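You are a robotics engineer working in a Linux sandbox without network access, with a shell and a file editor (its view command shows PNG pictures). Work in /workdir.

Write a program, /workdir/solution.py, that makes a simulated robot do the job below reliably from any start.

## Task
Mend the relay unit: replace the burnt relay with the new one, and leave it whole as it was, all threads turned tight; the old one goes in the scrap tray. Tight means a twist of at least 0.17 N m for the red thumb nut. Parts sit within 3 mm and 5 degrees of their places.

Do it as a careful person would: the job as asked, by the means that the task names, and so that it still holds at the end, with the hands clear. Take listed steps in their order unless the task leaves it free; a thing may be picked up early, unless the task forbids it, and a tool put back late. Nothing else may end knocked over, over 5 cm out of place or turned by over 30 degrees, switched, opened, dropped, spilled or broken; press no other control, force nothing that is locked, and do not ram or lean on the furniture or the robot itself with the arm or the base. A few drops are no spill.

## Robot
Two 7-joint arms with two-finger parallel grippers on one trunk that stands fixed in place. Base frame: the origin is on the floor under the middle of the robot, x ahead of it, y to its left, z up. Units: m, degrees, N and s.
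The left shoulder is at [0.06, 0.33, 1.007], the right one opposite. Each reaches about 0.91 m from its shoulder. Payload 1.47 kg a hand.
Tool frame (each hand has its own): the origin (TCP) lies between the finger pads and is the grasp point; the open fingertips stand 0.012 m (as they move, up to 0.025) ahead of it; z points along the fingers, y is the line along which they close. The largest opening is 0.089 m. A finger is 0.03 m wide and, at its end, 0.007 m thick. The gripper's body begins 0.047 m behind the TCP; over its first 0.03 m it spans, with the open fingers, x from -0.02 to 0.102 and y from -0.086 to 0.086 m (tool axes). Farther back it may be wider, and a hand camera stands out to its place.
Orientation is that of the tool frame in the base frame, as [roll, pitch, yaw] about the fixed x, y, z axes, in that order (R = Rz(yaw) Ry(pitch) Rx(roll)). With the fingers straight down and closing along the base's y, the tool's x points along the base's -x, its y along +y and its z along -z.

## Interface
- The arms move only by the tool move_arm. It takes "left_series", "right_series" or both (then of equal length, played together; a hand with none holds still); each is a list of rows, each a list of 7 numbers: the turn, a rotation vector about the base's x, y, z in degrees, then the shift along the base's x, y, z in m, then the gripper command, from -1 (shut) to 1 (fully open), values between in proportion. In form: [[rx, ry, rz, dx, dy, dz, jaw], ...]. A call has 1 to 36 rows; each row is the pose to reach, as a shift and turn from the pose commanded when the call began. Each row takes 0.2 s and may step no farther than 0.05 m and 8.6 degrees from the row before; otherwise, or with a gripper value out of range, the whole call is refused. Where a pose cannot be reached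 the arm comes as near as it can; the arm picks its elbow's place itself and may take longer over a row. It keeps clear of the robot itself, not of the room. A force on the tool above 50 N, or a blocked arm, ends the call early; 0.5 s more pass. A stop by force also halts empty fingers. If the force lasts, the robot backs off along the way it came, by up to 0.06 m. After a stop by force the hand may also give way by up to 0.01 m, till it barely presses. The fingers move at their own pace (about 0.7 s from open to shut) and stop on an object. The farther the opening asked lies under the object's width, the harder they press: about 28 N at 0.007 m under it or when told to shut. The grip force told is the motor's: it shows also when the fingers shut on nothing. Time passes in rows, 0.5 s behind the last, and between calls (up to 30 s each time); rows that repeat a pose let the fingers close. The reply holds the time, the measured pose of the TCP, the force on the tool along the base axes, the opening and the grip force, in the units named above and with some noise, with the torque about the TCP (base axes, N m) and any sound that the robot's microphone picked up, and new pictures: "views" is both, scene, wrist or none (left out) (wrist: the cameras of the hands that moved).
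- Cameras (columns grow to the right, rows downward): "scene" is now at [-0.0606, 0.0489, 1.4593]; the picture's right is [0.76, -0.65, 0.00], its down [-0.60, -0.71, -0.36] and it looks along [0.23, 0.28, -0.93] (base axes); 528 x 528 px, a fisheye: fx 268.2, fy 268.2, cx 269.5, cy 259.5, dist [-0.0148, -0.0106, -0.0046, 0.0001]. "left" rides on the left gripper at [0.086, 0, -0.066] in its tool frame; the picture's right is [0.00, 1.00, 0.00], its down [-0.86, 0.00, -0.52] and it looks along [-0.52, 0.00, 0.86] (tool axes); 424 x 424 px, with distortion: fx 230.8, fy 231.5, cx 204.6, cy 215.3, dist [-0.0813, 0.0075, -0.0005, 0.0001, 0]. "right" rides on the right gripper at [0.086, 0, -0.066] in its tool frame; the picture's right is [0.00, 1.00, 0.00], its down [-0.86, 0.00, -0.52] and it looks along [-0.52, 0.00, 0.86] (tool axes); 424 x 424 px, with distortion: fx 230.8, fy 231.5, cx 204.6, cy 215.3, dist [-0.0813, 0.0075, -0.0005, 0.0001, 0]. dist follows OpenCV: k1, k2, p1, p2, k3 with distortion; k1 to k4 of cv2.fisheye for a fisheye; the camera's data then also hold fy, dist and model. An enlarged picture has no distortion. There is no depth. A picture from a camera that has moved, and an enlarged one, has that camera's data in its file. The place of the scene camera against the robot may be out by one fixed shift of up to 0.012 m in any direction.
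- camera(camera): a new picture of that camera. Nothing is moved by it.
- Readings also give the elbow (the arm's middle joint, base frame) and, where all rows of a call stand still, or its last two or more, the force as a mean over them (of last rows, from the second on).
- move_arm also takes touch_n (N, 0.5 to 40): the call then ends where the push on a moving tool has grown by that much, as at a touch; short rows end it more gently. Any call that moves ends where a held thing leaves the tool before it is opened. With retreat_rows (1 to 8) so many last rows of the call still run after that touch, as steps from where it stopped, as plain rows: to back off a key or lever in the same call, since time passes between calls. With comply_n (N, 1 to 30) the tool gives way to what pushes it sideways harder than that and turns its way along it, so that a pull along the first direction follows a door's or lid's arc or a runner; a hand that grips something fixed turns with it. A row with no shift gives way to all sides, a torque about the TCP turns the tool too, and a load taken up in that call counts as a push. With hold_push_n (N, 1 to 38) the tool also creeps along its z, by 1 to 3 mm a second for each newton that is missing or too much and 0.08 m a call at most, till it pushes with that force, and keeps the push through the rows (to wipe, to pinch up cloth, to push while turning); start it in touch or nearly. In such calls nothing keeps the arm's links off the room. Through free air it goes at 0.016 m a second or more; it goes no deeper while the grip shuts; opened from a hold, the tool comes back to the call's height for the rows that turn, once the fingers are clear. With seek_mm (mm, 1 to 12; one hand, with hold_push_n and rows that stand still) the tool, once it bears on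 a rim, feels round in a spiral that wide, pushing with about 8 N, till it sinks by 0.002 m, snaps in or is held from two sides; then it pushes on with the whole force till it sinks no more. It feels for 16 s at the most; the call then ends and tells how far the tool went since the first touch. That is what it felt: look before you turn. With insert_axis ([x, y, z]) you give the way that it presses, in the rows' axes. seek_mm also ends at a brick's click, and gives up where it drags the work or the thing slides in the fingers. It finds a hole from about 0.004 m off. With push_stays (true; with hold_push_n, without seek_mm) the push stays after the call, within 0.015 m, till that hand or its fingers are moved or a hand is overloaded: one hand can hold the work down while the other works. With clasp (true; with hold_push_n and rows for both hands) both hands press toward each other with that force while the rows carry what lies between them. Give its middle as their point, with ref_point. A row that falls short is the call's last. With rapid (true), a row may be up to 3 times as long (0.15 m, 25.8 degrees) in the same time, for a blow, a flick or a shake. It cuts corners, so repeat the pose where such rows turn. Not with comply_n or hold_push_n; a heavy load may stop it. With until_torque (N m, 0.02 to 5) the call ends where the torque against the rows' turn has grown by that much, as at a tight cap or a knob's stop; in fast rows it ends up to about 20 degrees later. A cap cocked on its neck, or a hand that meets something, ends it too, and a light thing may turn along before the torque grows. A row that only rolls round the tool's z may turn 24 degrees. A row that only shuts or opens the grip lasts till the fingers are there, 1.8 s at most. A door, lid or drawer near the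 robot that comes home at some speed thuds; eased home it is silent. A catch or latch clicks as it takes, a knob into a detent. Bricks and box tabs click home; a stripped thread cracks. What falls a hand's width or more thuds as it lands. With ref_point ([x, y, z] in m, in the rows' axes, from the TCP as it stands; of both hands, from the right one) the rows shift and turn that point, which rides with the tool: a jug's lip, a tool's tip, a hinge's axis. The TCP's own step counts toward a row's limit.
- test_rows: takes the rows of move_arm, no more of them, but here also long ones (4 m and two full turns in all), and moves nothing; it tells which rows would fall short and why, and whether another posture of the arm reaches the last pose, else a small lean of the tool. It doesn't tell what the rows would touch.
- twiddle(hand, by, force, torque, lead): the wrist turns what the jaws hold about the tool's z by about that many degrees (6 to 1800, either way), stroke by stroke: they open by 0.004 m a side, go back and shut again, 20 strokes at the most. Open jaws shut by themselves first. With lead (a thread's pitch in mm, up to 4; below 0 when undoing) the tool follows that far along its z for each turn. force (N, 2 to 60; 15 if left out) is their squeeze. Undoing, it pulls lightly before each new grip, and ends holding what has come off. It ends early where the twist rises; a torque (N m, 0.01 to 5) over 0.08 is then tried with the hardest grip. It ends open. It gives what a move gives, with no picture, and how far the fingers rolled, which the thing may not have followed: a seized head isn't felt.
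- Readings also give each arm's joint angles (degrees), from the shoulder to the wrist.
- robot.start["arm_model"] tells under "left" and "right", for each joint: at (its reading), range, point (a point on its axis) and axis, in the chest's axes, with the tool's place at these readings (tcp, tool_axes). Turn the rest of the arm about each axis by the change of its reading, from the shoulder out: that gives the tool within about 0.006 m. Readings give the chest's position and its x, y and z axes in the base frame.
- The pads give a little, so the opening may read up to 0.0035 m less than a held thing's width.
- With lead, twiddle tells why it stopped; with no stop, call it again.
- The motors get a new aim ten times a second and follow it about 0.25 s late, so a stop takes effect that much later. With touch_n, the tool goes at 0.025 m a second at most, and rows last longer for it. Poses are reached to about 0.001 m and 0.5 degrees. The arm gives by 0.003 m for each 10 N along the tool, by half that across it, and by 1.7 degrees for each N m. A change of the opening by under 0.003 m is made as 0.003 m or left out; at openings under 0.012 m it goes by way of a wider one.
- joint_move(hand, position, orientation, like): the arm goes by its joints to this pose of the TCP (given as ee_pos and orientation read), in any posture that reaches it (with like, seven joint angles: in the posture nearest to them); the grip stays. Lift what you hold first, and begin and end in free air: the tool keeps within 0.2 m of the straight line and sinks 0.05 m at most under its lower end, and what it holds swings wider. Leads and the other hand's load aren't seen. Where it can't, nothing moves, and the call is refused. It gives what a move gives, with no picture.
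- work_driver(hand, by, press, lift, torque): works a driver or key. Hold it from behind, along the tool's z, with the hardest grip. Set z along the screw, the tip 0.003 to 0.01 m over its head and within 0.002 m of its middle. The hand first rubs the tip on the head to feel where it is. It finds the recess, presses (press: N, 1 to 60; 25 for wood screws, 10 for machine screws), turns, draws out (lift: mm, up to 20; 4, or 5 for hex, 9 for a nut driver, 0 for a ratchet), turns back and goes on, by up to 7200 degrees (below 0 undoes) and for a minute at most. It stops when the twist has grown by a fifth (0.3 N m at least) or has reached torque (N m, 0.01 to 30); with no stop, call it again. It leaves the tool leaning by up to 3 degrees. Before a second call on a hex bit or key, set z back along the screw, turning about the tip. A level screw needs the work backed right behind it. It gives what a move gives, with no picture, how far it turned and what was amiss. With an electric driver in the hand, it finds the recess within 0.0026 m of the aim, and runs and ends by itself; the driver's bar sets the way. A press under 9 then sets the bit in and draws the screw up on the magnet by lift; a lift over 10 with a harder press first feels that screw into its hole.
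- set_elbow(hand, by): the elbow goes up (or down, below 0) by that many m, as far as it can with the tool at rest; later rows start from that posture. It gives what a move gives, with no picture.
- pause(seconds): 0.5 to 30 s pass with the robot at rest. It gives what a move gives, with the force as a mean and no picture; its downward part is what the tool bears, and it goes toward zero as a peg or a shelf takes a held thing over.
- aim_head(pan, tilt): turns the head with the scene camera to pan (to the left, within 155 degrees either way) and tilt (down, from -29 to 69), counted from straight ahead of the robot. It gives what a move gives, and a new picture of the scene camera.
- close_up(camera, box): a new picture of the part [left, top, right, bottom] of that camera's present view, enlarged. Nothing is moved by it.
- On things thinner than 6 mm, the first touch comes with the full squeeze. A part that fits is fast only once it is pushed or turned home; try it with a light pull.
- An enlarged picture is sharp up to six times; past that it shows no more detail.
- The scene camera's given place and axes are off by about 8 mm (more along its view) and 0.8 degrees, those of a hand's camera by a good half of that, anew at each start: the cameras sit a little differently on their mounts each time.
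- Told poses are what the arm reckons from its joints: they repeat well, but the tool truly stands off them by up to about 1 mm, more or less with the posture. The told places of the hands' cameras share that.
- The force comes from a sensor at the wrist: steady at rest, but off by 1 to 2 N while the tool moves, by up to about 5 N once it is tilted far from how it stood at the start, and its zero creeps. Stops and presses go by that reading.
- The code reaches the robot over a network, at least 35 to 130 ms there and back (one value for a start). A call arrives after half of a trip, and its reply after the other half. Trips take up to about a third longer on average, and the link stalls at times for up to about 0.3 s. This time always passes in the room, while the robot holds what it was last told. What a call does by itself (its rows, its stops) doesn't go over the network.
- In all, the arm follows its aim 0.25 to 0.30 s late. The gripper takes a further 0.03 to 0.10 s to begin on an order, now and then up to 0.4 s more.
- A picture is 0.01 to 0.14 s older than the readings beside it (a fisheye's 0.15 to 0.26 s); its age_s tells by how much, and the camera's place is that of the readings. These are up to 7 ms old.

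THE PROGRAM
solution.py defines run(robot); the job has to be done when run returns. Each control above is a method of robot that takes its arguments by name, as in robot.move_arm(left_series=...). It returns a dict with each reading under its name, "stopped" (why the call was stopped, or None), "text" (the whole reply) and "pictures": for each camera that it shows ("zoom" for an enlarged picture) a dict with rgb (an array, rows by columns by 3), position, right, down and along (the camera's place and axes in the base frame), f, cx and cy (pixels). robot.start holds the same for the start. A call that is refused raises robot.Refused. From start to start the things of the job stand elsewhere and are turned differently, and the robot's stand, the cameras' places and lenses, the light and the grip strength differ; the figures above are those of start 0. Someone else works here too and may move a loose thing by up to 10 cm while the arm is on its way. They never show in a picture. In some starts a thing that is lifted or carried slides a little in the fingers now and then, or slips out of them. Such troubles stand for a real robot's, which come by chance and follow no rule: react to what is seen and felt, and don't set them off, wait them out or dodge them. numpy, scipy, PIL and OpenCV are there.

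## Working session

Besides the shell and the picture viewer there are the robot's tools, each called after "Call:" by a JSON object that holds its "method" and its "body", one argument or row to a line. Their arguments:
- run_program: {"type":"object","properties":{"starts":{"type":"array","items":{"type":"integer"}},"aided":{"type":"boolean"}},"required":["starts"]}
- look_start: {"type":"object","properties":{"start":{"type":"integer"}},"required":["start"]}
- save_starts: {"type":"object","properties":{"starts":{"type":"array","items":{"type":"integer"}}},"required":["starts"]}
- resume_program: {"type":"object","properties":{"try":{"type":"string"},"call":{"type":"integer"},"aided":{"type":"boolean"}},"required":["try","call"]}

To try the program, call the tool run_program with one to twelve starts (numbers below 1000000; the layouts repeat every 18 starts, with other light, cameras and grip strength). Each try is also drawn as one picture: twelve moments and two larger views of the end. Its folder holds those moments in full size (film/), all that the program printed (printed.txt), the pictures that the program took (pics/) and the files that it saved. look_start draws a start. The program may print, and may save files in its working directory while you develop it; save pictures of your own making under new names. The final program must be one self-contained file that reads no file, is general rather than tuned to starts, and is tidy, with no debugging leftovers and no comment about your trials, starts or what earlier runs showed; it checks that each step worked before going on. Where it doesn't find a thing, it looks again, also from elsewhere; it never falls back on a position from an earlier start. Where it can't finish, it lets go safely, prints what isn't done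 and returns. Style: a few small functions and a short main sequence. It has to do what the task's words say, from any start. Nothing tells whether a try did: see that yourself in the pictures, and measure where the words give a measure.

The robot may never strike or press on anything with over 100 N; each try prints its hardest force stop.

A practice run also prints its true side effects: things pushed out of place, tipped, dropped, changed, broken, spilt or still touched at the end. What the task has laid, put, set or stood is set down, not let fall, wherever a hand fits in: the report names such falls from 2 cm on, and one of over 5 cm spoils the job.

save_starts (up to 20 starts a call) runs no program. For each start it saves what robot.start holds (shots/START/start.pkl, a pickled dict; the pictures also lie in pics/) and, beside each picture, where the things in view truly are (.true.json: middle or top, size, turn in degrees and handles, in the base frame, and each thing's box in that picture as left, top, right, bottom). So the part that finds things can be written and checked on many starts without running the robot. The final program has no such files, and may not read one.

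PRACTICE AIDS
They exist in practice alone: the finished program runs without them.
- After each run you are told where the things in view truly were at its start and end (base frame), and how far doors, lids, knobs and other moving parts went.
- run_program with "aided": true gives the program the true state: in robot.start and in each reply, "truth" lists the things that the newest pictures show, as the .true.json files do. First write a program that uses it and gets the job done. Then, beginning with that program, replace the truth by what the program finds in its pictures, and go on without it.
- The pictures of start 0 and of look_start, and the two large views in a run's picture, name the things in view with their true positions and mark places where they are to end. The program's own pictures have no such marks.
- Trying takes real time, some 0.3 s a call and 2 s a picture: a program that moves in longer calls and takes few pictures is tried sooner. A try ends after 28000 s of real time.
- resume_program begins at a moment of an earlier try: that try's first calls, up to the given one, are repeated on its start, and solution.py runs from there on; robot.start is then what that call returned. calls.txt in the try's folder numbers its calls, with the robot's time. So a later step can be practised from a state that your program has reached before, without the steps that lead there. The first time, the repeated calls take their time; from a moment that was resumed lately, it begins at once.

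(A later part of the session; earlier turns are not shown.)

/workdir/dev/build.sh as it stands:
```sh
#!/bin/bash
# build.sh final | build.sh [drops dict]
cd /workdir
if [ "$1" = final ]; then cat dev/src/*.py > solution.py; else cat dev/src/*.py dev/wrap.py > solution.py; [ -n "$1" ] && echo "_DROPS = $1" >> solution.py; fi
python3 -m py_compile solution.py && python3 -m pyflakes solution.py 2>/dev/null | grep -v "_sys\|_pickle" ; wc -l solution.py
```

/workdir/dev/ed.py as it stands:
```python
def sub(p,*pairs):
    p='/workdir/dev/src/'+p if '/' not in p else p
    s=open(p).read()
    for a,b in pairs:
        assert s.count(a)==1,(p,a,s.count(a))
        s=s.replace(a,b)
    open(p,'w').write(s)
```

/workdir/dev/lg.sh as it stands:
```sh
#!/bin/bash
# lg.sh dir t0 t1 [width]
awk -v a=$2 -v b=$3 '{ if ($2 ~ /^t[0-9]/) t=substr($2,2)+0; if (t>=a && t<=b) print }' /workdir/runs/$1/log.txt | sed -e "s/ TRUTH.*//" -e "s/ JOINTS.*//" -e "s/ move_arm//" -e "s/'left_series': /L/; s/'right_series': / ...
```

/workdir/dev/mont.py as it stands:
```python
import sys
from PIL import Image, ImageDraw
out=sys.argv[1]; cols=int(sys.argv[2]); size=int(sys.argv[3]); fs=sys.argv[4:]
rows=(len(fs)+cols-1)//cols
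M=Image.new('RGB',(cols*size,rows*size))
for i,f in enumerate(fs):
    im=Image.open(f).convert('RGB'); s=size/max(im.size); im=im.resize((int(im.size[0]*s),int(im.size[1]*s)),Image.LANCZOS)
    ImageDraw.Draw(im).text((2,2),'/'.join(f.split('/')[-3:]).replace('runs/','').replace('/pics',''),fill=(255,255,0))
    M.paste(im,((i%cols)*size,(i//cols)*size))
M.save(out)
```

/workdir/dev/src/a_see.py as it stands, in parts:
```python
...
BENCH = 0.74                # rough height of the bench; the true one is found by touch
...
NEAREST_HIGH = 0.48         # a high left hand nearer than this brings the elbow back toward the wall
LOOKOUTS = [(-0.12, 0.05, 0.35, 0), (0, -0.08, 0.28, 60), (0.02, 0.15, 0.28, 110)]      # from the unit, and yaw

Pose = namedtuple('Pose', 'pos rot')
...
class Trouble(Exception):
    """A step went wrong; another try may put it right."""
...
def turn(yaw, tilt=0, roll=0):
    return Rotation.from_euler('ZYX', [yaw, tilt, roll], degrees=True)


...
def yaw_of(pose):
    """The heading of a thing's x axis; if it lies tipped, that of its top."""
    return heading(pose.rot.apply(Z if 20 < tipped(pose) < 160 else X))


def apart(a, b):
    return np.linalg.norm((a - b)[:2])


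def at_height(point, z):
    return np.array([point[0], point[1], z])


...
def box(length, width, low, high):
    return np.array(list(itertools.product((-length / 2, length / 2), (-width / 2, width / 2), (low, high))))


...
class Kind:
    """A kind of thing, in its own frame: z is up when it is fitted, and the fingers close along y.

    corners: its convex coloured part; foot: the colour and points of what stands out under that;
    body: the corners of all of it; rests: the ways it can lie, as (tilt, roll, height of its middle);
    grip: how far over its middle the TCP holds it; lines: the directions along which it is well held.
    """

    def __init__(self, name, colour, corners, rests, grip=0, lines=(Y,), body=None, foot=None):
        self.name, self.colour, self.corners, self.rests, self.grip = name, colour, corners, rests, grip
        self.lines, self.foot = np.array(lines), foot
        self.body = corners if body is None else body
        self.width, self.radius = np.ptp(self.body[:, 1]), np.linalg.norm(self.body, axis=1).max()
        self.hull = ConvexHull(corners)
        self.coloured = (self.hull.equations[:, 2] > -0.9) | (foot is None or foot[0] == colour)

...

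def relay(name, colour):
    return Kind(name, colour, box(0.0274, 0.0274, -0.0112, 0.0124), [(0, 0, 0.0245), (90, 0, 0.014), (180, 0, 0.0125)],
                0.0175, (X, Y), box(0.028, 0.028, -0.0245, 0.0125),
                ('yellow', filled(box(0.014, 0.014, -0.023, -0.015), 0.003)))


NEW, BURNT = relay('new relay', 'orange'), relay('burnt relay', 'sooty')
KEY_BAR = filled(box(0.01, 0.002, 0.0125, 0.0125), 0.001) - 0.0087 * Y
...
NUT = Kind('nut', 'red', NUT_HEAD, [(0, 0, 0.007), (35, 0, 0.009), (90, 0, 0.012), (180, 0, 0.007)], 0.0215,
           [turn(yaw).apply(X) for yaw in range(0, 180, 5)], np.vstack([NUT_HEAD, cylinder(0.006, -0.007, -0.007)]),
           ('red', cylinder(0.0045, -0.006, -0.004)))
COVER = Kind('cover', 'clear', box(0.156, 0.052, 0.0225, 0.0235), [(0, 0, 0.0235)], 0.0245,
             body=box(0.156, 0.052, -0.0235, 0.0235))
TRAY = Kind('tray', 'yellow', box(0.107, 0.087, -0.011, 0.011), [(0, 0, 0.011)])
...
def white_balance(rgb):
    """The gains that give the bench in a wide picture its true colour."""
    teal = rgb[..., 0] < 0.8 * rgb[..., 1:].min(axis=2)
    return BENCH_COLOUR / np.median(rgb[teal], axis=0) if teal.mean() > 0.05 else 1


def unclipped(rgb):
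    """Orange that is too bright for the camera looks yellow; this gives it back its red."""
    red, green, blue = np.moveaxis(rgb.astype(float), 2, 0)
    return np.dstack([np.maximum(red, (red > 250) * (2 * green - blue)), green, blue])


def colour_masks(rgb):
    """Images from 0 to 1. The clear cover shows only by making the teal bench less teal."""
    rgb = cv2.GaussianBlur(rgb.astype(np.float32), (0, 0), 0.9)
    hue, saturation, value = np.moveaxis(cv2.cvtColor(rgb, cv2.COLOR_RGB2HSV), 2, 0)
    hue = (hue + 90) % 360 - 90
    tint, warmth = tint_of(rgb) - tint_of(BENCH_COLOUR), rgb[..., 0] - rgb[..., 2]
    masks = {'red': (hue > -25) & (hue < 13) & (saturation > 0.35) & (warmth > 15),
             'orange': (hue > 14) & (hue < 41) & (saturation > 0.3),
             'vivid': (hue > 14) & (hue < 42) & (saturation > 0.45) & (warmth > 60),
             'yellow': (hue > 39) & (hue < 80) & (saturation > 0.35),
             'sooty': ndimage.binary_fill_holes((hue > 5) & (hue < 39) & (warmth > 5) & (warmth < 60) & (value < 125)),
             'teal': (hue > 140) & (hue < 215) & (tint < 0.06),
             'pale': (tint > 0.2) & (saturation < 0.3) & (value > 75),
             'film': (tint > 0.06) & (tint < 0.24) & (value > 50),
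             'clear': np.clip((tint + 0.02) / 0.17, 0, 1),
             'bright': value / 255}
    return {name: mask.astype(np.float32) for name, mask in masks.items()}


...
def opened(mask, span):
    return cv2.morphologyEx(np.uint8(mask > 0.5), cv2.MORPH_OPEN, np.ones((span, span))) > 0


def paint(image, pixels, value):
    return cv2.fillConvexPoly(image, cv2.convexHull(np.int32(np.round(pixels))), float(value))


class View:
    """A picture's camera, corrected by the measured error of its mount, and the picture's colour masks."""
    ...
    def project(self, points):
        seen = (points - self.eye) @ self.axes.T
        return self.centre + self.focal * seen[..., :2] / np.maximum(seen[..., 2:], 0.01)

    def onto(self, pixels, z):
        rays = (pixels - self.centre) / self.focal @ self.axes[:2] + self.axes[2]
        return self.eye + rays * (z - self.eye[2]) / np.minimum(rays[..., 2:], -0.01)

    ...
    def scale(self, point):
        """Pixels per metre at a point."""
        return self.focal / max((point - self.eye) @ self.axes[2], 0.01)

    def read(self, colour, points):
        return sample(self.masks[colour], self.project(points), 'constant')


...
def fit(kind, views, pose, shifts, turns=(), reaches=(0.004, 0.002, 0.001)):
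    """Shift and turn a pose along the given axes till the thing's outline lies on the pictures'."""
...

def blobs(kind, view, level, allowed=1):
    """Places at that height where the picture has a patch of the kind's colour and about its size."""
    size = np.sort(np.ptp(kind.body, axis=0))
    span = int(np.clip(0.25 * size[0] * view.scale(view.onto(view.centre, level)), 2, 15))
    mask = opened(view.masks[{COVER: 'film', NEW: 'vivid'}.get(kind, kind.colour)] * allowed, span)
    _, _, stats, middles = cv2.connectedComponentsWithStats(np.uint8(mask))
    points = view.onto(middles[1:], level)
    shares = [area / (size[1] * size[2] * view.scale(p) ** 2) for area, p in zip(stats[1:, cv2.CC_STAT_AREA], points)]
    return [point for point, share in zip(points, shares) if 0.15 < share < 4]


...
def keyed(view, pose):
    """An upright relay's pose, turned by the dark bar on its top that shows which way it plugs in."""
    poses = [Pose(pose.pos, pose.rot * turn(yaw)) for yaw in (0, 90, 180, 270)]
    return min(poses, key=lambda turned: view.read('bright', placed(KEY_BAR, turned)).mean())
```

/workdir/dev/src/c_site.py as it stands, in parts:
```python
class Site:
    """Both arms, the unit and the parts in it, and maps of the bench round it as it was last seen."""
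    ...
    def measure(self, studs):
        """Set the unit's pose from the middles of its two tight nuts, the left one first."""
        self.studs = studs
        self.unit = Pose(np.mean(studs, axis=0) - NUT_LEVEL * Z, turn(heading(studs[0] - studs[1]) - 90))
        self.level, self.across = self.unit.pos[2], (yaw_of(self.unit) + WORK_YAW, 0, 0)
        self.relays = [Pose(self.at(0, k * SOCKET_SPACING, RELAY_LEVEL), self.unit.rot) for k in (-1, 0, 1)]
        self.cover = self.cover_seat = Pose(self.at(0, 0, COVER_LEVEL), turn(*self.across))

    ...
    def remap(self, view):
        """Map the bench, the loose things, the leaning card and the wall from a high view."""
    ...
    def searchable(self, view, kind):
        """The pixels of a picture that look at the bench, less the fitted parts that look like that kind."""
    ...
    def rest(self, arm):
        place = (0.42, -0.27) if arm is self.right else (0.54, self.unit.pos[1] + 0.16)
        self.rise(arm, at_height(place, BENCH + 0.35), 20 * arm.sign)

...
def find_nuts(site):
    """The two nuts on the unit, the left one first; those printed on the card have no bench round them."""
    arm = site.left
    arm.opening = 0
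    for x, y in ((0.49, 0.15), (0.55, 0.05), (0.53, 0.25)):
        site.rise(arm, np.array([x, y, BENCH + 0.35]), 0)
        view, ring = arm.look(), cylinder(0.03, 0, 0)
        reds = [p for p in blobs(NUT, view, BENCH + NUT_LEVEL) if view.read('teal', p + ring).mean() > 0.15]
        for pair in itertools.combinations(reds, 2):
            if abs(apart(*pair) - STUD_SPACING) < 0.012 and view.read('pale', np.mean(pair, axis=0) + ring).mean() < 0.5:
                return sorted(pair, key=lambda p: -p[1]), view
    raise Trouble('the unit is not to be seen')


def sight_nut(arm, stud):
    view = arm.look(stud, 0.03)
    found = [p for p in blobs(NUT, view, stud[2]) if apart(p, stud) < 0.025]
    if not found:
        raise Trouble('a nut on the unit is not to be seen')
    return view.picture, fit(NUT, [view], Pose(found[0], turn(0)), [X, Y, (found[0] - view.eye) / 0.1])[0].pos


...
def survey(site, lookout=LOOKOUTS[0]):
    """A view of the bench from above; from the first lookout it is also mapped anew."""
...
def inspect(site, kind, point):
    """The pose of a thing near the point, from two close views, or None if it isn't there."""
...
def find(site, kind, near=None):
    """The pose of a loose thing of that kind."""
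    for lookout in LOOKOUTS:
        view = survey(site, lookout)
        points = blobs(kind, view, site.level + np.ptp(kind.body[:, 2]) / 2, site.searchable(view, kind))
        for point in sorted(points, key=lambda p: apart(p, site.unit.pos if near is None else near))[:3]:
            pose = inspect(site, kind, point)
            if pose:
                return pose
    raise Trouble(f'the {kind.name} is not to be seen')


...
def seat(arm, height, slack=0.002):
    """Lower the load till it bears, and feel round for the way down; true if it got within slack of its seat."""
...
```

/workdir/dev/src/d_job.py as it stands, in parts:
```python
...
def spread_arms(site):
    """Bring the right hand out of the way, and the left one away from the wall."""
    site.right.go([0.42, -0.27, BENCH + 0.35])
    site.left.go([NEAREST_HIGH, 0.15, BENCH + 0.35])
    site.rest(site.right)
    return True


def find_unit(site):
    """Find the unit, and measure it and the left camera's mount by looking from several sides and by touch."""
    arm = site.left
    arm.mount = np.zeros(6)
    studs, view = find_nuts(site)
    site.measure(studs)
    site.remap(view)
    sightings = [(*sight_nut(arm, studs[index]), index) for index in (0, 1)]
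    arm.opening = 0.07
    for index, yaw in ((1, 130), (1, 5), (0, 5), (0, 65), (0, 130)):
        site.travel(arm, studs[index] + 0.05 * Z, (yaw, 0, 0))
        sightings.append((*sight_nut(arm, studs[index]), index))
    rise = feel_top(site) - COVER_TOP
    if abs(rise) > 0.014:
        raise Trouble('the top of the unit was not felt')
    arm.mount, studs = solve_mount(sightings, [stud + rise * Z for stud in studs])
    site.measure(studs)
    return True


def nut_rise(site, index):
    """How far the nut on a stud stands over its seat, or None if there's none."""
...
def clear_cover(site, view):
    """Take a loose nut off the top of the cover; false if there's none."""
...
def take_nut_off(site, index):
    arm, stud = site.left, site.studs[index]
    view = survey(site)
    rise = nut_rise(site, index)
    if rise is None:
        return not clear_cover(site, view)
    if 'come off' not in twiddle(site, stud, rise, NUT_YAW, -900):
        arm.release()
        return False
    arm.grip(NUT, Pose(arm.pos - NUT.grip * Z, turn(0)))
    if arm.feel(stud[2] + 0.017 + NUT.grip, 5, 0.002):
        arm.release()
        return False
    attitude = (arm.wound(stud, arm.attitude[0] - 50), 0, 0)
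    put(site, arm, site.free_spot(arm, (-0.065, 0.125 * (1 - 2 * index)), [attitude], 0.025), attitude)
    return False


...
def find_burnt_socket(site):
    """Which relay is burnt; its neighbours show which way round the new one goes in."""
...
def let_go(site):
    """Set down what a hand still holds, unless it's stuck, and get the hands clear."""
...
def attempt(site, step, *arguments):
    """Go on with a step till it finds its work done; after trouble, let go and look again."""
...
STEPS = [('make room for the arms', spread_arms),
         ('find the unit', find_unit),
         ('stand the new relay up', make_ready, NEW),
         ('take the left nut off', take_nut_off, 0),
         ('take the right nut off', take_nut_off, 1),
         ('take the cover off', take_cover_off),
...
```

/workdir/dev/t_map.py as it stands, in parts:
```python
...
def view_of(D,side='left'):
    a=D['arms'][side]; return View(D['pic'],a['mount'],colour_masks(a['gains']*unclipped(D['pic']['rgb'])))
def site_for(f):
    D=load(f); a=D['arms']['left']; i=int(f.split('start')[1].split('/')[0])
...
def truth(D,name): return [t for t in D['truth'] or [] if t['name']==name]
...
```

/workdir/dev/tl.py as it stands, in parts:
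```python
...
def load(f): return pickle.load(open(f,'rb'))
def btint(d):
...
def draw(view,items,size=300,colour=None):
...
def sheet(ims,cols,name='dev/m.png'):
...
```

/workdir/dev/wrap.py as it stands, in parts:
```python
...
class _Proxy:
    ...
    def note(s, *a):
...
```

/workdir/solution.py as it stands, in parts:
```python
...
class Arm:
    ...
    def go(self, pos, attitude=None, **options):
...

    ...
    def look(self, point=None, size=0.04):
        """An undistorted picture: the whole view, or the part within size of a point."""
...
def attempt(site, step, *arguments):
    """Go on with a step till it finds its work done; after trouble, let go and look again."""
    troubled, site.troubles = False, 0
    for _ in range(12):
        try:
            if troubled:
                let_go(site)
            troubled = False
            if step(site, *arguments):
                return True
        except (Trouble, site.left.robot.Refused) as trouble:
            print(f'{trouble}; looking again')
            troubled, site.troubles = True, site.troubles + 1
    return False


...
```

```bash
cd /workdir; ls runs/015_start48 | grep -E '^04[3-4].*jpg'; python3 dev/mont.py dev/m.png 3 450 runs/015_start11/023{5,7,9}_survey.jpg runs/015_start6/0221_survey.jpg runs/015_start6/022{5,7}_inspect.jpg $(ls runs/015_start48/04[3-4]*{survey,nut_rise}.jpg | head -2) $(ls runs/015_start13/05*survey.jpg | head -1)
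```

```text
0438_survey.jpg
0442_nut_rise.jpg
0445_survey.jpg
0449_inspect.jpg
```

View /workdir/dev/m.png

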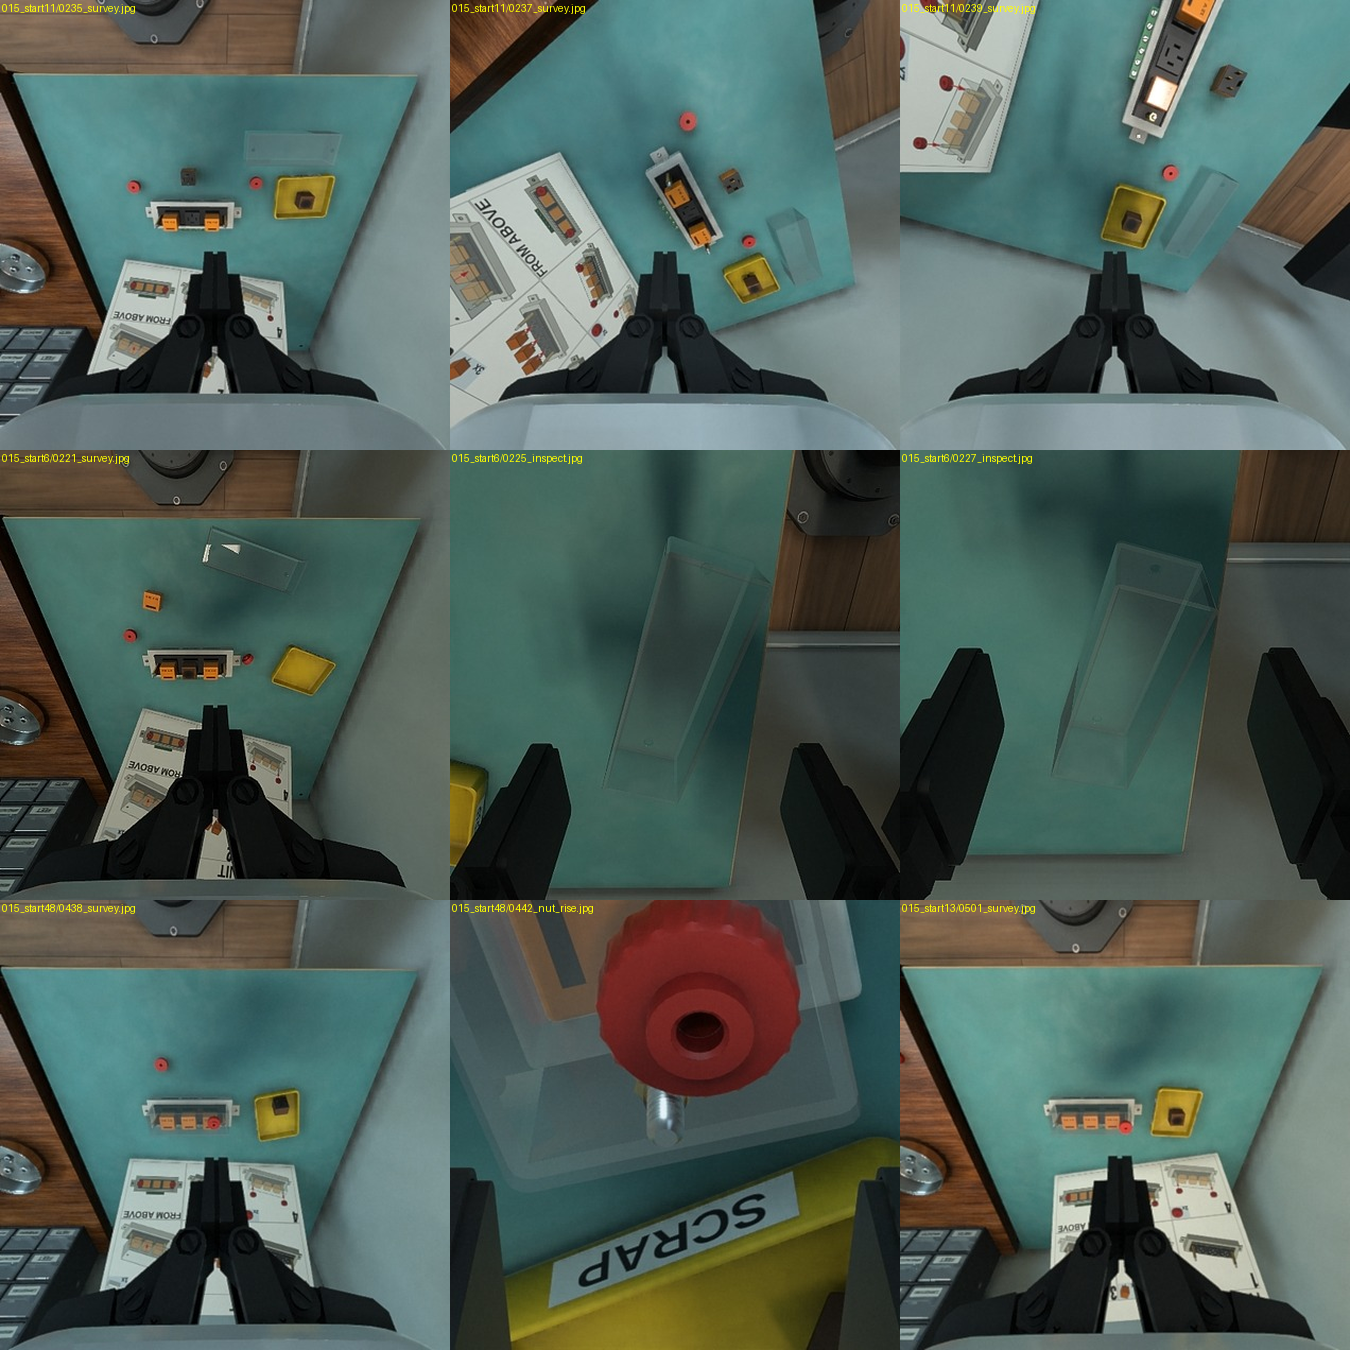

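```bash
cd /workdir; cat > dev/t_x.py <<'E'
from t_map import *
for n in (235,237,239):
    f=f'runs/015_start11/{n:04d}_survey.pkl'
    site,view,D=site_for(f)
    c=np.array([0.567,0.195,0.758]); p=view.project(c).astype(int); s=view.scale(c)
    span = int(np.clip(0.25 * 0.028 * view.scale(view.onto(view.centre, 0.758)), 2, 15))
    sl=np.s_[max(p[1]-22,0):p[1]+22,p[0]-22:p[0]+22]
    print(n,span,{k:(round(view.masks[k][sl].sum()/(0.028*0.037*s*s),2),round(opened(view.masks[k],span)[sl].sum()/(0.028*0.037*s*s),2)) for k in ('vivid','orange','sooty')})
E
python3 dev/t_x.py; grep -l "new relay -> (P.*tip 180" runs/0{08,09,1}*/log.txt | xargs grep -H "best_pose new relay -> (P.*tip 180" | cut -c1-140 | head; python3 dev/mont.py dev/m.png 3 500 runs/015_start46/film/0{2,5}*.png shots/10/pics/*scene.png
```

```text
235 2 {'vivid': (np.float64(0.0), np.float64(0.0)), 'orange': (np.float64(0.02), np.float64(0.0)), 'sooty': (np.float64(0.03), np.float64(0.02))}
237 3 {'vivid': (np.float64(0.12), np.float64(0.11)), 'orange': (np.float64(0.22), np.float64(0.21)), 'sooty': (np.float64(0.15), np.float64(0.03))}
239 3 {'vivid': (np.float64(0.0), np.float64(0.0)), 'orange': (np.float64(0.08), np.float64(0.0)), 'sooty': (np.float64(0.07), np.float64(0.0))}
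runs/014_start7/log.txt:      # best_pose new relay -> (P([0.6968, 0.1438, 0.7533],yaw -177,tip 180),0.2877)
```

View /workdir/dev/m.png

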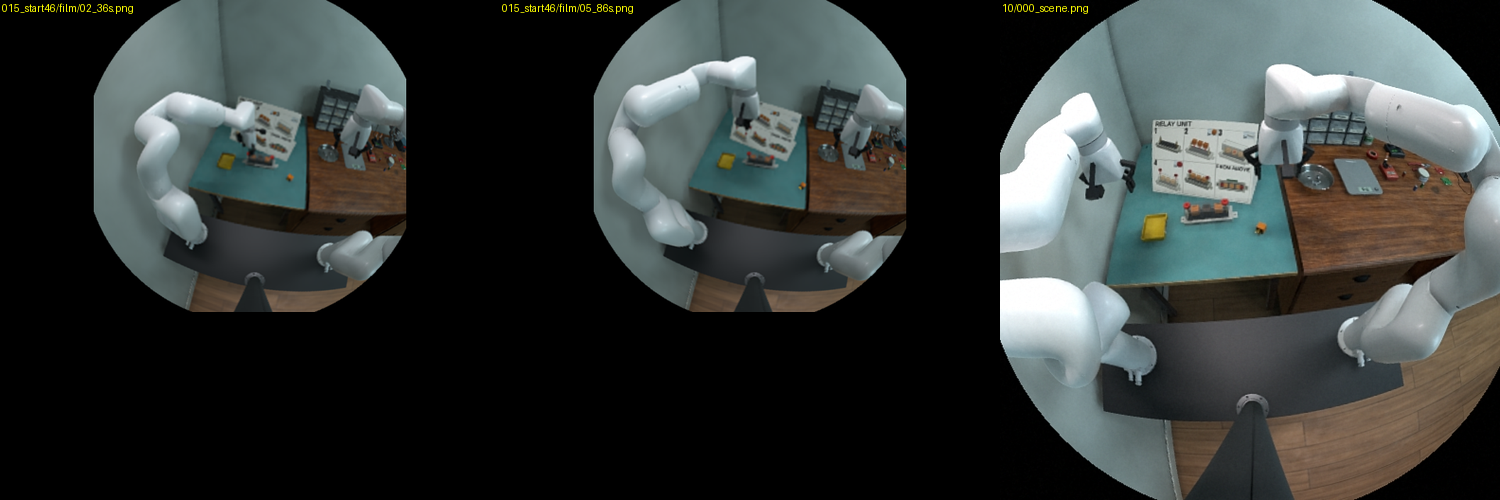

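```bash
cd /workdir/dev; python3 - <<'E'
from ed import sub
sub('c_site.py',
("place = (0.42, -0.27) if arm is self.right","place = RIGHT_REST if arm is self.right"),
('''                return sorted(pair, key=lambda p: -p[1]), view
''','''                return sorted(pair, key=lambda p: -p[1])
'''),
('''    view = arm.look(stud, 0.03)
    found = [p for p in blobs(NUT, view, stud[2]) if apart(p, stud) < 0.025]
    if not found:
        raise Trouble('a nut on the unit is not to be seen')
    return view.picture, fit(NUT, [view], Pose(found[0], turn(0)), [X, Y, (found[0] - view.eye) / 0.1])[0].pos
''','''    """A picture centred on the nut near a stud, and the nut's place as the picture's told camera has it."""
    for size in (0.06, 0.028):
        view = arm.look(stud, size)
        found = [p for p in blobs(NUT, view, stud[2]) if apart(p, stud) < size]
        if not found:
            raise Trouble('a nut on the unit is not to be seen')
        stud = min(found, key=lambda p: apart(p, stud))
    return view.picture, fit(NUT, [view], Pose(stud, turn(0)), [X, Y, (stud - view.eye) / 0.1])[0].pos
'''))
sub('a_see.py',("LOOKOUTS = [","RIGHT_REST = (0.4, -0.45)\nLOOKOUTS = ["))
sub('d_job.py',
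("site.right.go([0.42, -0.27, BENCH + 0.35])","site.right.go(at_height(RIGHT_REST, BENCH + 0.35))"),
('''    studs, view = find_nuts(site)
    site.measure(studs)
    site.remap(view)
''','''    studs = find_nuts(site)
    site.measure(studs)
    survey(site)
'''),
('''    survey(site)
    rise = nut_rise(site, index)
    if rise is None:
        if not seat(''','''    view = survey(site)
    rise = nut_rise(site, index)
    if rise is None and clear_cover(site, view):
        return False
    if rise is None:
        if not seat('''))
E
cat > resume.py <<'E'

# ---- resume harness: _RESUME = (run dir, call, first step)
import re as _re, glob as _glob
def _run(robot):
    d, call, first = _RESUME; d = '/workdir/runs/' + d
    now = robot.start
    robot.start = _pickle.load(open(f"/workdir/shots/{d.split('start')[1]}/start.pkl", 'rb'))
    site = Site(robot)
    lines = open(d + '/log.txt').read().split('\n')
    end = max(i for i, l in enumerate(lines) if _re.match(r'\d+ t', l) and int(l.split()[0]) <= call)
    site.left.mount, studs = eval([l for l in lines[:end] if '# solve_mount' in l][-1].split('->')[1])
    site.left.mount = np.array(site.left.mount); site.measure([np.array(s) for s in studs])
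    D = _pickle.load(open([f for f in sorted(_glob.glob(d + '/*survey.pkl')) if int(f.split('/')[-1][:4]) <= call][-1], 'rb'))
    site.left.mount = D['arms']['left']['mount']; site.left.gains = white_balance(D['pic']['rgb'])
    site.remap(View(D['pic'], site.left.mount, colour_masks(site.left.gains * unclipped(D['pic']['rgb']))))
    for arm in (site.left, site.right): arm.note(dict(now, stopped=None)); arm.opening = arm.gap
    site.nut_on = [first <= 3 + i or first > 10 + i for i in (0, 1)]
    if first > 6: site.socket = Pose(site.relays[1].pos, turn(_KEY_YAW)); site.relays = site.relays[::2]
    if 5 <= first <= 9:
        c = [t for t in D['truth'] if 'cover' in t['name']]
        site.cover = Pose(np.array(c[0]['centre']), turn(c[0]['yaw'])) if c and first > 5 else None
    let_go(site)
    for name, *step in STEPS[first:_LAST + 1]:
        print(name, attempt(site, *step))
    attempt(site, withdraw)
_KEY_YAW = -90
E
cat > rb.sh <<'E'
#!/bin/bash
# rb.sh dir call first last
cd /workdir; cat dev/src/*.py dev/wrap.py dev/resume.py | sed -e "s/^    robot.aim_head.*//" -e "s/int(robot.start\['pictures'\]\['left'\]\['rgb'\].sum())/1/" > solution.py; echo "_RESUME = ('$1', $2, $3); _LAST = $4; _DROPS = ${5:-dict()}" >> solution.py; python3 -m py_compile solution.py
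E
chmod +x rb.sh; cd ..; grep -E "bring new|best_pose new" runs/015_start4/log.txt | tail -3; grep -A3 "find_burnt_socket" runs/015_start11/log.txt | cut -c1-100| head -5; sed -n 225,240p runs/015_start11/calls.txt | cut -c1-150; python3 - <<'E'
import sys; sys.path.insert(0,'/workdir/dev')
from t_map import *
f=glob.glob('runs/015_start11/*find_burnt_socket.pkl')[0]; D=load(f); v=view_of(D)
print(yaw_of(keyed(v,Pose(np.array([0.65,0.242,0.7875]),turn(0)))))
E
```

```text
      # best_pose new relay -> (P([0.5003, 0.048, 0.7643],yaw 75,tip 0),0.8159)
      # best_pose new relay -> (P([0.5005, 0.048, 0.7643],yaw 75,tip 0),0.8264)
      # bring new relay -> 0.8048
167 t633.7 travel<find_burnt_socket move_arm {'left_series': 5} [0.6501, 0.2313, 0.8899] [90, 0, 0] 
168 t633.7 look<find_burnt_socket close_up {} TRUTH clear relay cover [0.51, 0.38, 0.764] -90.0 0; r
169 t636.2 travel<rise<survey<find move_arm {'left_series': 6} [0.5996, 0.2011, 0.8996] [90, 0, 0] g
170 t638.8 swing<rise<survey<find joint_move {} [0.5291, 0.2511, 1.0901] [0, 0, 0] gap 0.0 F[-0.4, 0
171 t638.8 look<survey<find<scrap_old_relay close_up {} TRUTH clear relay cover [0.51, 0.38, 0.764] 
225 741.5 s move_arm
226 743.5 s move_arm
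227 745.0 s move_arm
228 746.3 s move_arm
229 749.5 s move_arm
230 750.5 s move_arm
231 752.1 s move_arm
232 754.1 s move_arm
233 755.7 s move_arm
234 758.2 s move_arm
235 765.2 s move_arm
236 766.0 s move_arm
237 767.8 s move_arm
238 770.5 s joint_move
239 770.6 s close_up
240 772.9 s joint_move
89.99999999999999
```

```bash
cd /workdir; sed -i 's/_KEY_YAW = -90/_KEY_YAW = 90/' dev/resume.py; sed -i 's/if 0.15 < share < 4/if 0.08 < share < 4/' dev/src/a_see.py; dev/rb.sh 015_start11 232 8 8; sed -i 's/for _ in range(12):/for _ in range(3):/' solution.py
```

```text
(no output)
```

Call:
{"method": "resume_program", "body": {
  "try": "015_start11",
  "call": 236,
  "aided": true
}}

```text
start 11: the program ran to its end; ended at 874 s after 61 calls; force stops 0; side effects: none; picture: runs/016_start11/film.png
truly, at the start (base frame, m): clear relay cover middle [0.65, 0.2, 0.783], turned -90.0 degrees; relay middle [0.65, 0.242, 0.782], turned -90.0 degrees; relay middle [0.739, 0.189, 0.754], turned -160.0 degrees; relay middle [0.65, 0.158, 0.782], turned -90.0 degrees; red thumb nut middle [0.65, 0.267, 0.814], turned -90.0 degrees; red thumb nut middle [0.65, 0.133, 0.814], turned -90.0 degrees; burnt relay middle [0.65, 0.2, 0.782], turned -90.0 degrees; switcher scrap top [0.608, 0.428, 0.744], turned -87.0 degrees; scrap tray middle [0.608, 0.428, 0.751], turned -87.0 degrees; wing nut middle [0.752, -0.22, 0.784], turned -90.0 degrees; steel parts dish middle [0.77, -0.22, 0.781], turned -90.0 degrees; nut middle [0.788, -0.2, 0.778], turned -80.0 degrees
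truly, at the end (base frame, m): 
t829.8 the new relay is not to be seen; looking again
t851.9 the new relay is not to be seen; looking again
t873.9 the new relay is not to be seen; looking again
t873.9 plug the new relay in False
t873.9 calls 61 cpu 3 elbow y 0.3411
```

```bash
cd /workdir; dev/lg.sh 016_start11 0 830 200; ls runs/016_start11 | head -20
```

```text
1 t767.1 jaws<release<let_go<_run {L1} [0.65,0.2007,0.8369] [90,0,0] gap 0.012 F[-0.3,0.0,0.5]
2 t768.1 release<let_go<_run {L2} [0.6495,0.2011,0.8715] [90,0,0] gap 0.012 F[-0.3,0.2,0.0]
3 t769.9 travel<feel_top<plug_in_new_relay<_run {L5} [0.6502,0.2012,0.8751] [90,0,0] gap 0.0 F[-0.2,-0.2,0.4]
4 t772.5 feel<feel_top<plug_in_new_relay<_run {L10,touch_n: 2.5} [0.6504,0.2009,0.848] [90,0,0] gap 0.0 F[-0.4,0.4,0.2]
5 t779.4 feel<feel_top<plug_in_new_relay<_run {L31,touch_n: 2} [0.65,0.2011,0.8174] [90,0,0] gap 0.0 F[-0.2,0.1,0.4]
6 t780.2 feel_top<plug_in_new_relay<_run {L1} [0.6501,0.2015,0.8361] [90,0,0] gap 0.0 F[-0.4,0.1,0.1]
      # feel_top  -> 0.0520
7 t782.0 travel<rise<survey<find {L6} [0.6001,0.2012,0.8998] [90,0,0] gap 0.0 F[-0.3,-0.1,0.4]
8 t784.6 swing<rise<survey<find joint_move {} [0.5299,0.2517,1.0894] [0,0,0] gap 0.0 F[0.0,0.1,-0.2]
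9 t784.6 look<survey<find<make_ready
10 t787.0 swing<rise<survey<find joint_move {} [0.6503,0.121,1.0196] [60,0,0] gap 0.0 F[-0.3,0.3,0.0]
11 t787.0 look<survey<find<make_ready
12 t788.6 swing<travel<inspect<find {L1} [0.6502,0.1211,1.0198] [60,0,0] gap 0.0699 F[0.0,0.0,0.2]
13 t790.1 swing<travel<inspect<find joint_move {} [0.5999,0.2014,0.9] [90,0,0] gap 0.0699 F[-0.4,0.0,0.3]
14 t792.0 travel<inspect<find<make_ready {L6} [0.5656,0.2147,0.8849] [90,0,0] gap 0.0699 F[-0.2,-0.1,0.1]
15 t792.0 look<inspect<find<make_ready
16 t794.0 travel<inspect<find<make_ready {L6} [0.5657,0.1446,0.885] [90,0,0] gap 0.0699 F[-0.1,-0.1,0.0]
17 t794.0 look<inspect<find<make_ready
      # best_pose new relay -> (P([0.5663,0.1973,0.7524],yaw -89,tip 180),0.8512)
      # plan_grasp new relay -> G(left,[0.0,0.0,17.5],[91.0,0.0,0.0],0.046)
18 t797.5 travel<pick<move_aside<make_ready {L6} [0.5661,0.1973,0.826] [91,0,0] gap 0.046 F[-0.2,-0.1,0.1]
19 t797.5 look<pick<move_aside<make_ready
      # fit new relay -> (P([0.5661,0.1971,0.7524],yaw -89,tip 180),0.8726)
20 t799.2 travel<take<pick<move_aside {L5} [0.5657,0.1966,0.7948] [91,0,0] gap 0.046 F[-0.1,0.2,0.4]
21 t801.2 feel<take<pick<move_aside {L7,touch_n: 4} [0.5658,0.1969,0.7696] [91,0,0] gap 0.046 F[-0.2,-0.1,0.3]
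22 t802.5 jaws<grip<take<pick {L1} [0.5666,0.1971,0.7698] [91,0,0] gap 0.0279 F[-0.5,0.0,0.2]
23 t803.7 feel<take<pick<move_aside {L3,touch_n: 30} [0.5664,0.197,0.778] [91,0,0] gap 0.0279 F[-0.1,0.1,-0.5]
24 t806.9 travel<put<move_aside<make_ready {L13} [0.5335,0.1747,0.7938] [173,0,0] gap 0.0279 F[-0.4,0.0,-0.2]
25 t810.1 travel<put<move_aside<make_ready {L13} [0.5003,0.1511,0.794] [-105,0,0] gap 0.0279 F[0.0,0.2,-0.3]
26 t811.5 feel<put<move_aside<make_ready {L4,touch_n: 4} [0.4996,0.1513,0.7789] [-105,0,0] gap 0.0279 F[-0.3,0.2,-0.3]
27 t814.5 feel<put<move_aside<make_ready {L25,touch_n: 2.5} [0.4999,0.1509,0.7697] [-105,0,0] gap 0.0279 F[0.1,-0.2,0.5] || stopped in row 12 touch
28 t815.5 jaws<release<put<move_aside {L1} [0.4998,0.1509,0.7697] [-105,0,0] gap 0.0399 F[-0.1,0.0,0.0]
29 t816.5 release<put<move_aside<make_ready {L2} [0.4997,0.1514,0.8043] [-105,0,0] gap 0.0399 F[-0.3,0.1,0.0]
30 t820.0 travel<rise<survey<find {L14} [0.5514,0.1768,0.8602] [171,0,0] gap 0.0 F[-0.5,-0.1,0.2]
31 t823.2 travel<rise<survey<find {L13} [0.5999,0.201,0.9] [90,0,0] gap 0.0 F[-0.3,0.2,0.4]
32 t825.7 swing<rise<survey<find joint_move {} [0.5295,0.2507,1.0901] [0,0,0] gap 0.0 F[-0.2,-0.5,0.6]
33 t825.7 look<survey<find<make_ready
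34 t828.1 swing<rise<survey<find joint_move {} [0.6503,0.1213,1.0197] [60,0,0] gap 0.0 F[-0.2,0.1,0.3]
35 t828.1 look<survey<find<make_ready
36 t829.8 swing<rise<survey<find joint_move {} [0.67,0.3516,1.0197] [110,0,0] gap 0.0 F[-0.5,0.0,0.1]
37 t829.8 look<survey<find<make_ready
      # PRINT the new relay is not to be seen; looking again
0009_survey.jpg
0009_survey.pkl
0011_survey.jpg
0011_survey.pkl
0015_inspect.jpg
0015_inspect.pkl
0017_inspect.jpg
0017_inspect.pkl
0019_pick.jpg
0019_pick.pkl
0033_survey.jpg
0033_survey.pkl
0035_survey.jpg
0035_survey.pkl
0037_survey.jpg
0037_survey.pkl
0045_survey.jpg
0045_survey.pkl
0047_survey.jpg
0047_survey.pkl
```

```bash
cd /workdir/dev; python3 - <<'E'
from ed import sub
sub('a_see.py',
("if 0.08 < share < 4","if 0.15 < share < 4"),
('''    grip: how far over its middle the TCP holds it; lines: the directions along which it is well held.
''','''    grip: how far over its middle the TCP holds it; lines: the directions along which it is well held;
    signs: the colours that give it away in a picture, the surest first.
'''),
("body=None, foot=None):","body=None, foot=None, signs=None):"),
("self.lines, self.foot = np.array(lines), foot","self.lines, self.foot, self.signs = np.array(lines), foot, signs or [colour]"),
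("def relay(name, colour):","def relay(name, colour, *signs):"),
("-0.023, -0.015), 0.003)))","-0.023, -0.015), 0.003)), signs)"),
("relay('new relay', 'orange'), relay('burnt relay', 'sooty')","relay('new relay', 'orange', 'vivid', 'dull'), relay('burnt relay', 'sooty', 'sooty', 'dull')"),
("body=box(0.156, 0.052, -0.0235, 0.0235))","body=box(0.156, 0.052, -0.0235, 0.0235), signs=['film'])"),
("             'teal': (hue","             'dull': (tint > 0.2) & (saturation < 0.5) & (value > 25) & (value < 125),\n             'teal': (hue"),
('''def blobs(kind, view, level, allowed=1):
    """Places at that height where the picture has a patch of the kind's colour and about its size."""''','''def blobs(kind, view, level, allowed=1, sign=None):
    """Places at that height where the picture has a patch of the kind's sign and about its size."""'''),
("view.masks[{COVER: 'film', NEW: 'vivid'}.get(kind, kind.colour)]","view.masks[sign or kind.signs[0]]"))
sub('c_site.py',
('''        view = survey(site, lookout)
        points = blobs(kind, view, site.level + np.ptp(kind.body[:, 2]) / 2, site.searchable(view, kind))
        for point in sorted(points, key=lambda p: apart(p, site.unit.pos if near is None else near))[:3]:
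            pose = inspect(site, kind, point)
            if pose:
                return pose
''','''        view = survey(site, lookout)
        for sign in kind.signs:
            points = blobs(kind, view, site.level + np.ptp(kind.body[:, 2]) / 2, site.searchable(view, kind), sign)
            for point in sorted(points, key=lambda p: apart(p, site.unit.pos if near is None else near))[:3]:
                pose = inspect(site, kind, point)
                if pose:
                    return pose
'''))
E
cd ..; cat > dev/t_x.py <<'E'
from t_map import *
ims=[]
for fs in (['015_start11/0235','015_start11/0237','015_start11/0239'],['016_start11/0033','016_start11/0035','016_start11/0037']):
  for i,n in enumerate(fs):
    f=f'runs/{n}_survey.pkl'
    s,view,D=site_for(f)
    if i==0: site=s; site.remap(view); site.relays=site.relays[::2]
    print(n,[(p-site.unit.pos).round(3)[:2].tolist() for p in blobs(NEW,view,0.758,site.searchable(view,NEW),'dull')])
    ims.append(draw(view,[],400,'dull'))
sheet(ims,3)
worst=[]
for f in sorted(glob.glob('runs/01[0-5]_*/*inspect.pkl')):
    D=load(f); b=[t for t in truth(D,'burnt relay') if t['centre'][2]<0.772]
    if not b or 'gains' not in D['arms']['left']: continue
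    v=view_of(D); c=np.array(b[0]['centre']); p=v.project(c)
    if p.min()<60 or p.max()>360: continue
    m=paint(0*v.masks['vivid'],v.project(c+box(0.04,0.04,-0.02,0.02)),1)
    span = int(np.clip(0.25 * 0.028 * v.scale(c), 2, 15))
    if any(apart(np.array(t['centre']),c)<0.06 for t in truth(D,'relay')): continue
    worst.append(((opened(v.masks['vivid'],span)*m).sum()/(0.028*0.037*v.scale(c)**2),f))
print(len(worst),sorted(worst)[-6:])
E
python3 dev/t_x.py
```

```text
015_start11/0235 [[-0.085, -0.0], [-0.088, 0.241], [-0.074, 0.134], [-0.032, 0.236], [0.0, 0.008], [0.143, 0.065], [0.152, 0.039]]
015_start11/0237 [[-0.002, -0.013], [-0.082, -0.003], [0.151, 0.177], [-0.04, 0.251], [0.155, 0.261], [0.249, 0.241], [0.158, 0.316], [0.261, 0.286], [0.193, 0.329]]
015_start11/0239 [[0.003, 0.006], [-0.08, -0.003], [-0.043, 0.235]]
016_start11/0033 [[-0.151, -0.044], [-0.088, 0.228], [-0.079, 0.129], [-0.033, 0.236], [-0.001, 0.008], [0.141, 0.038], [0.141, 0.065]]
016_start11/0035 [[-0.15, -0.05], [-0.002, -0.013], [-0.039, 0.25], [0.156, 0.147], [0.123, 0.172], [0.169, 0.206], [0.199, 0.335]]
016_start11/0037 [[0.002, 0.006], [-0.152, -0.05], [-0.043, 0.236]]
266 [(np.float64(0.0), 'runs/015_start51/0224_inspect.pkl'), (np.float64(0.0), 'runs/015_start51/0479_inspect.pkl'), (np.float64(0.0), 'runs/015_start51/0481_inspect.pkl'), (np.float64(0.0), 'runs/015_start51/0487_inspect.pkl'), (np.float64(0.0), 'runs/015_start51/0489_inspect.pkl'), (np.float64(0.002340857395570508), 'runs/015_start45/0590_inspect.pkl')]
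```

View /workdir/dev/m.png

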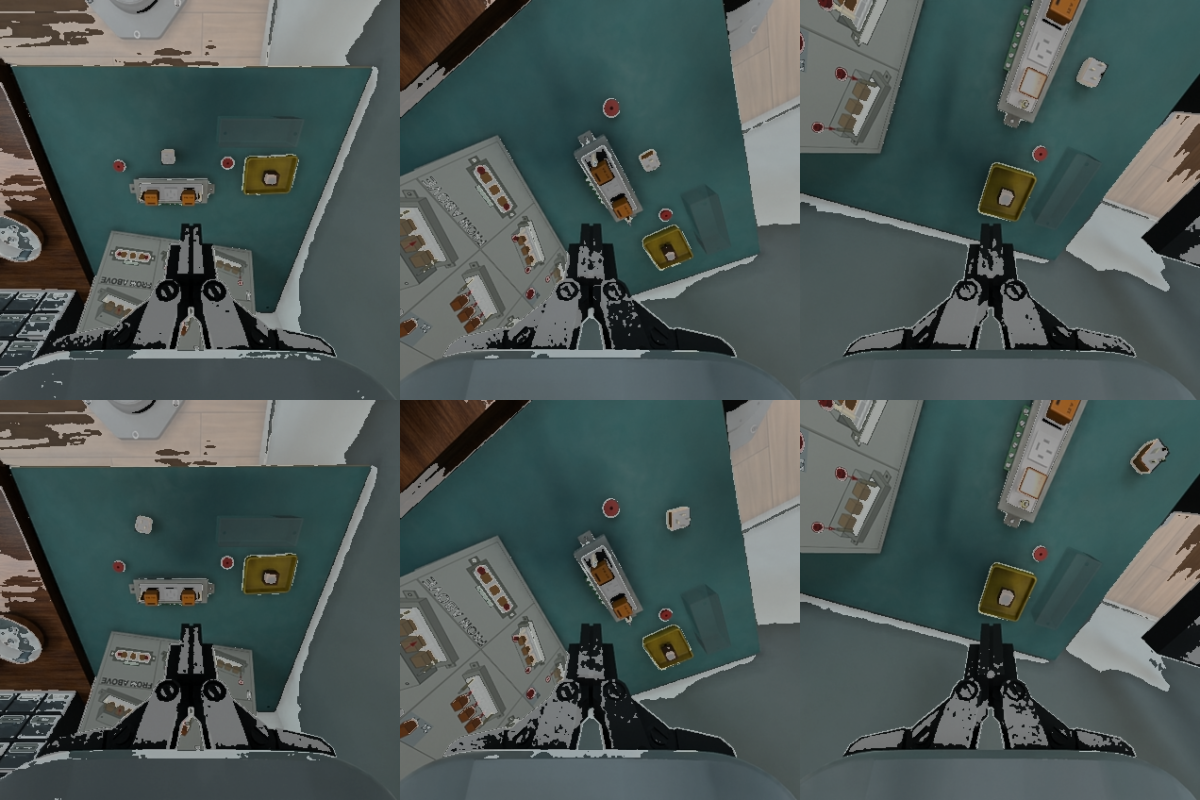

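```bash
cd /workdir/dev; python3 - <<'E'
from ed import sub
sub('a_see.py',
("             'dull': (tint > 0.2) & (saturation < 0.5) & (value > 25) & (value < 125),\n",""),
("'vivid', 'dull'), relay('burnt relay', 'sooty', 'sooty', 'dull')","'vivid', 'island'), relay('burnt relay', 'sooty', 'sooty', 'island')"),
("    return {name: mask.astype","    masks['island'] = ndimage.binary_fill_holes(masks['teal']) & ~masks['teal'] & ~masks['red']\n    return {name: mask.astype"))
E
cd ..; sed -i "s/'dull'/'island'/g; /^worst/,\$d" dev/t_x.py; python3 dev/t_x.py; dev/rb.sh 015_start11 232 8 8; sed -i 's/for _ in range(12):/for _ in range(3):/' solution.py
```

```text
015_start11/0235 [[-0.084, -0.001], [-0.071, 0.133], [-0.062, -0.113]]
015_start11/0237 [[-0.107, -0.144], [-0.089, -0.127], [-0.064, -0.118], [-0.082, -0.006], [-0.063, 0.132]]
015_start11/0239 [[-0.08, -0.003], [-0.073, 0.128]]
016_start11/0033 [[-0.152, -0.043], [-0.072, 0.133], [-0.063, -0.113]]
016_start11/0035 [[-0.103, -0.15], [-0.066, -0.117], [-0.147, -0.05], [-0.058, 0.129]]
016_start11/0037 [[-0.147, -0.046], [-0.072, 0.122]]
```

Call:
{"method": "resume_program", "body": {
  "try": "015_start11",
  "call": 236,
  "aided": true
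}}

```text
start 11: the program ran to its end; ended at 997 s after 112 calls; force stops 0; side effects: none; picture: runs/017_start11/film.png
truly, at the start (base frame, m): clear relay cover middle [0.65, 0.2, 0.783], turned -90.0 degrees; relay middle [0.65, 0.242, 0.782], turned -90.0 degrees; relay middle [0.739, 0.189, 0.754], turned -160.0 degrees; relay middle [0.65, 0.158, 0.782], turned -90.0 degrees; red thumb nut middle [0.65, 0.267, 0.814], turned -90.0 degrees; red thumb nut middle [0.65, 0.133, 0.814], turned -90.0 degrees; burnt relay middle [0.65, 0.2, 0.782], turned -90.0 degrees; switcher scrap top [0.608, 0.428, 0.744], turned -87.0 degrees; scrap tray middle [0.608, 0.428, 0.751], turned -87.0 degrees; wing nut middle [0.752, -0.22, 0.784], turned -90.0 degrees; steel parts dish middle [0.77, -0.22, 0.781], turned -90.0 degrees; nut middle [0.788, -0.2, 0.778], turned -80.0 degrees
truly, at the end (base frame, m): clear relay cover middle [0.51, 0.38, 0.764], turned -90.0 degrees; relay middle [0.65, 0.242, 0.782], turned -90.0 degrees; relay middle [0.65, 0.2, 0.782], turned -89.0 degrees; relay middle [0.65, 0.158, 0.782], turned -90.0 degrees; red thumb nut middle [0.58, 0.33, 0.747], turned -42.0 degrees; red thumb nut middle [0.589, 0.081, 0.747], turned -63.0 degrees; burnt relay middle [0.61, 0.428, 0.762], turned -90.0 degrees; switcher scrap top [0.608, 0.428, 0.744], turned -87.0 degrees; scrap tray middle [0.608, 0.428, 0.751], turned -87.0 degrees
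t990.2 plug the new relay in True
t996.5 calls 112 cpu 6 elbow y 0.3342
```

```bash
cd /workdir; dev/build.sh; echo "STEPS = STEPS[:3]" >> solution.py
```

```text
1200 solution.py
```

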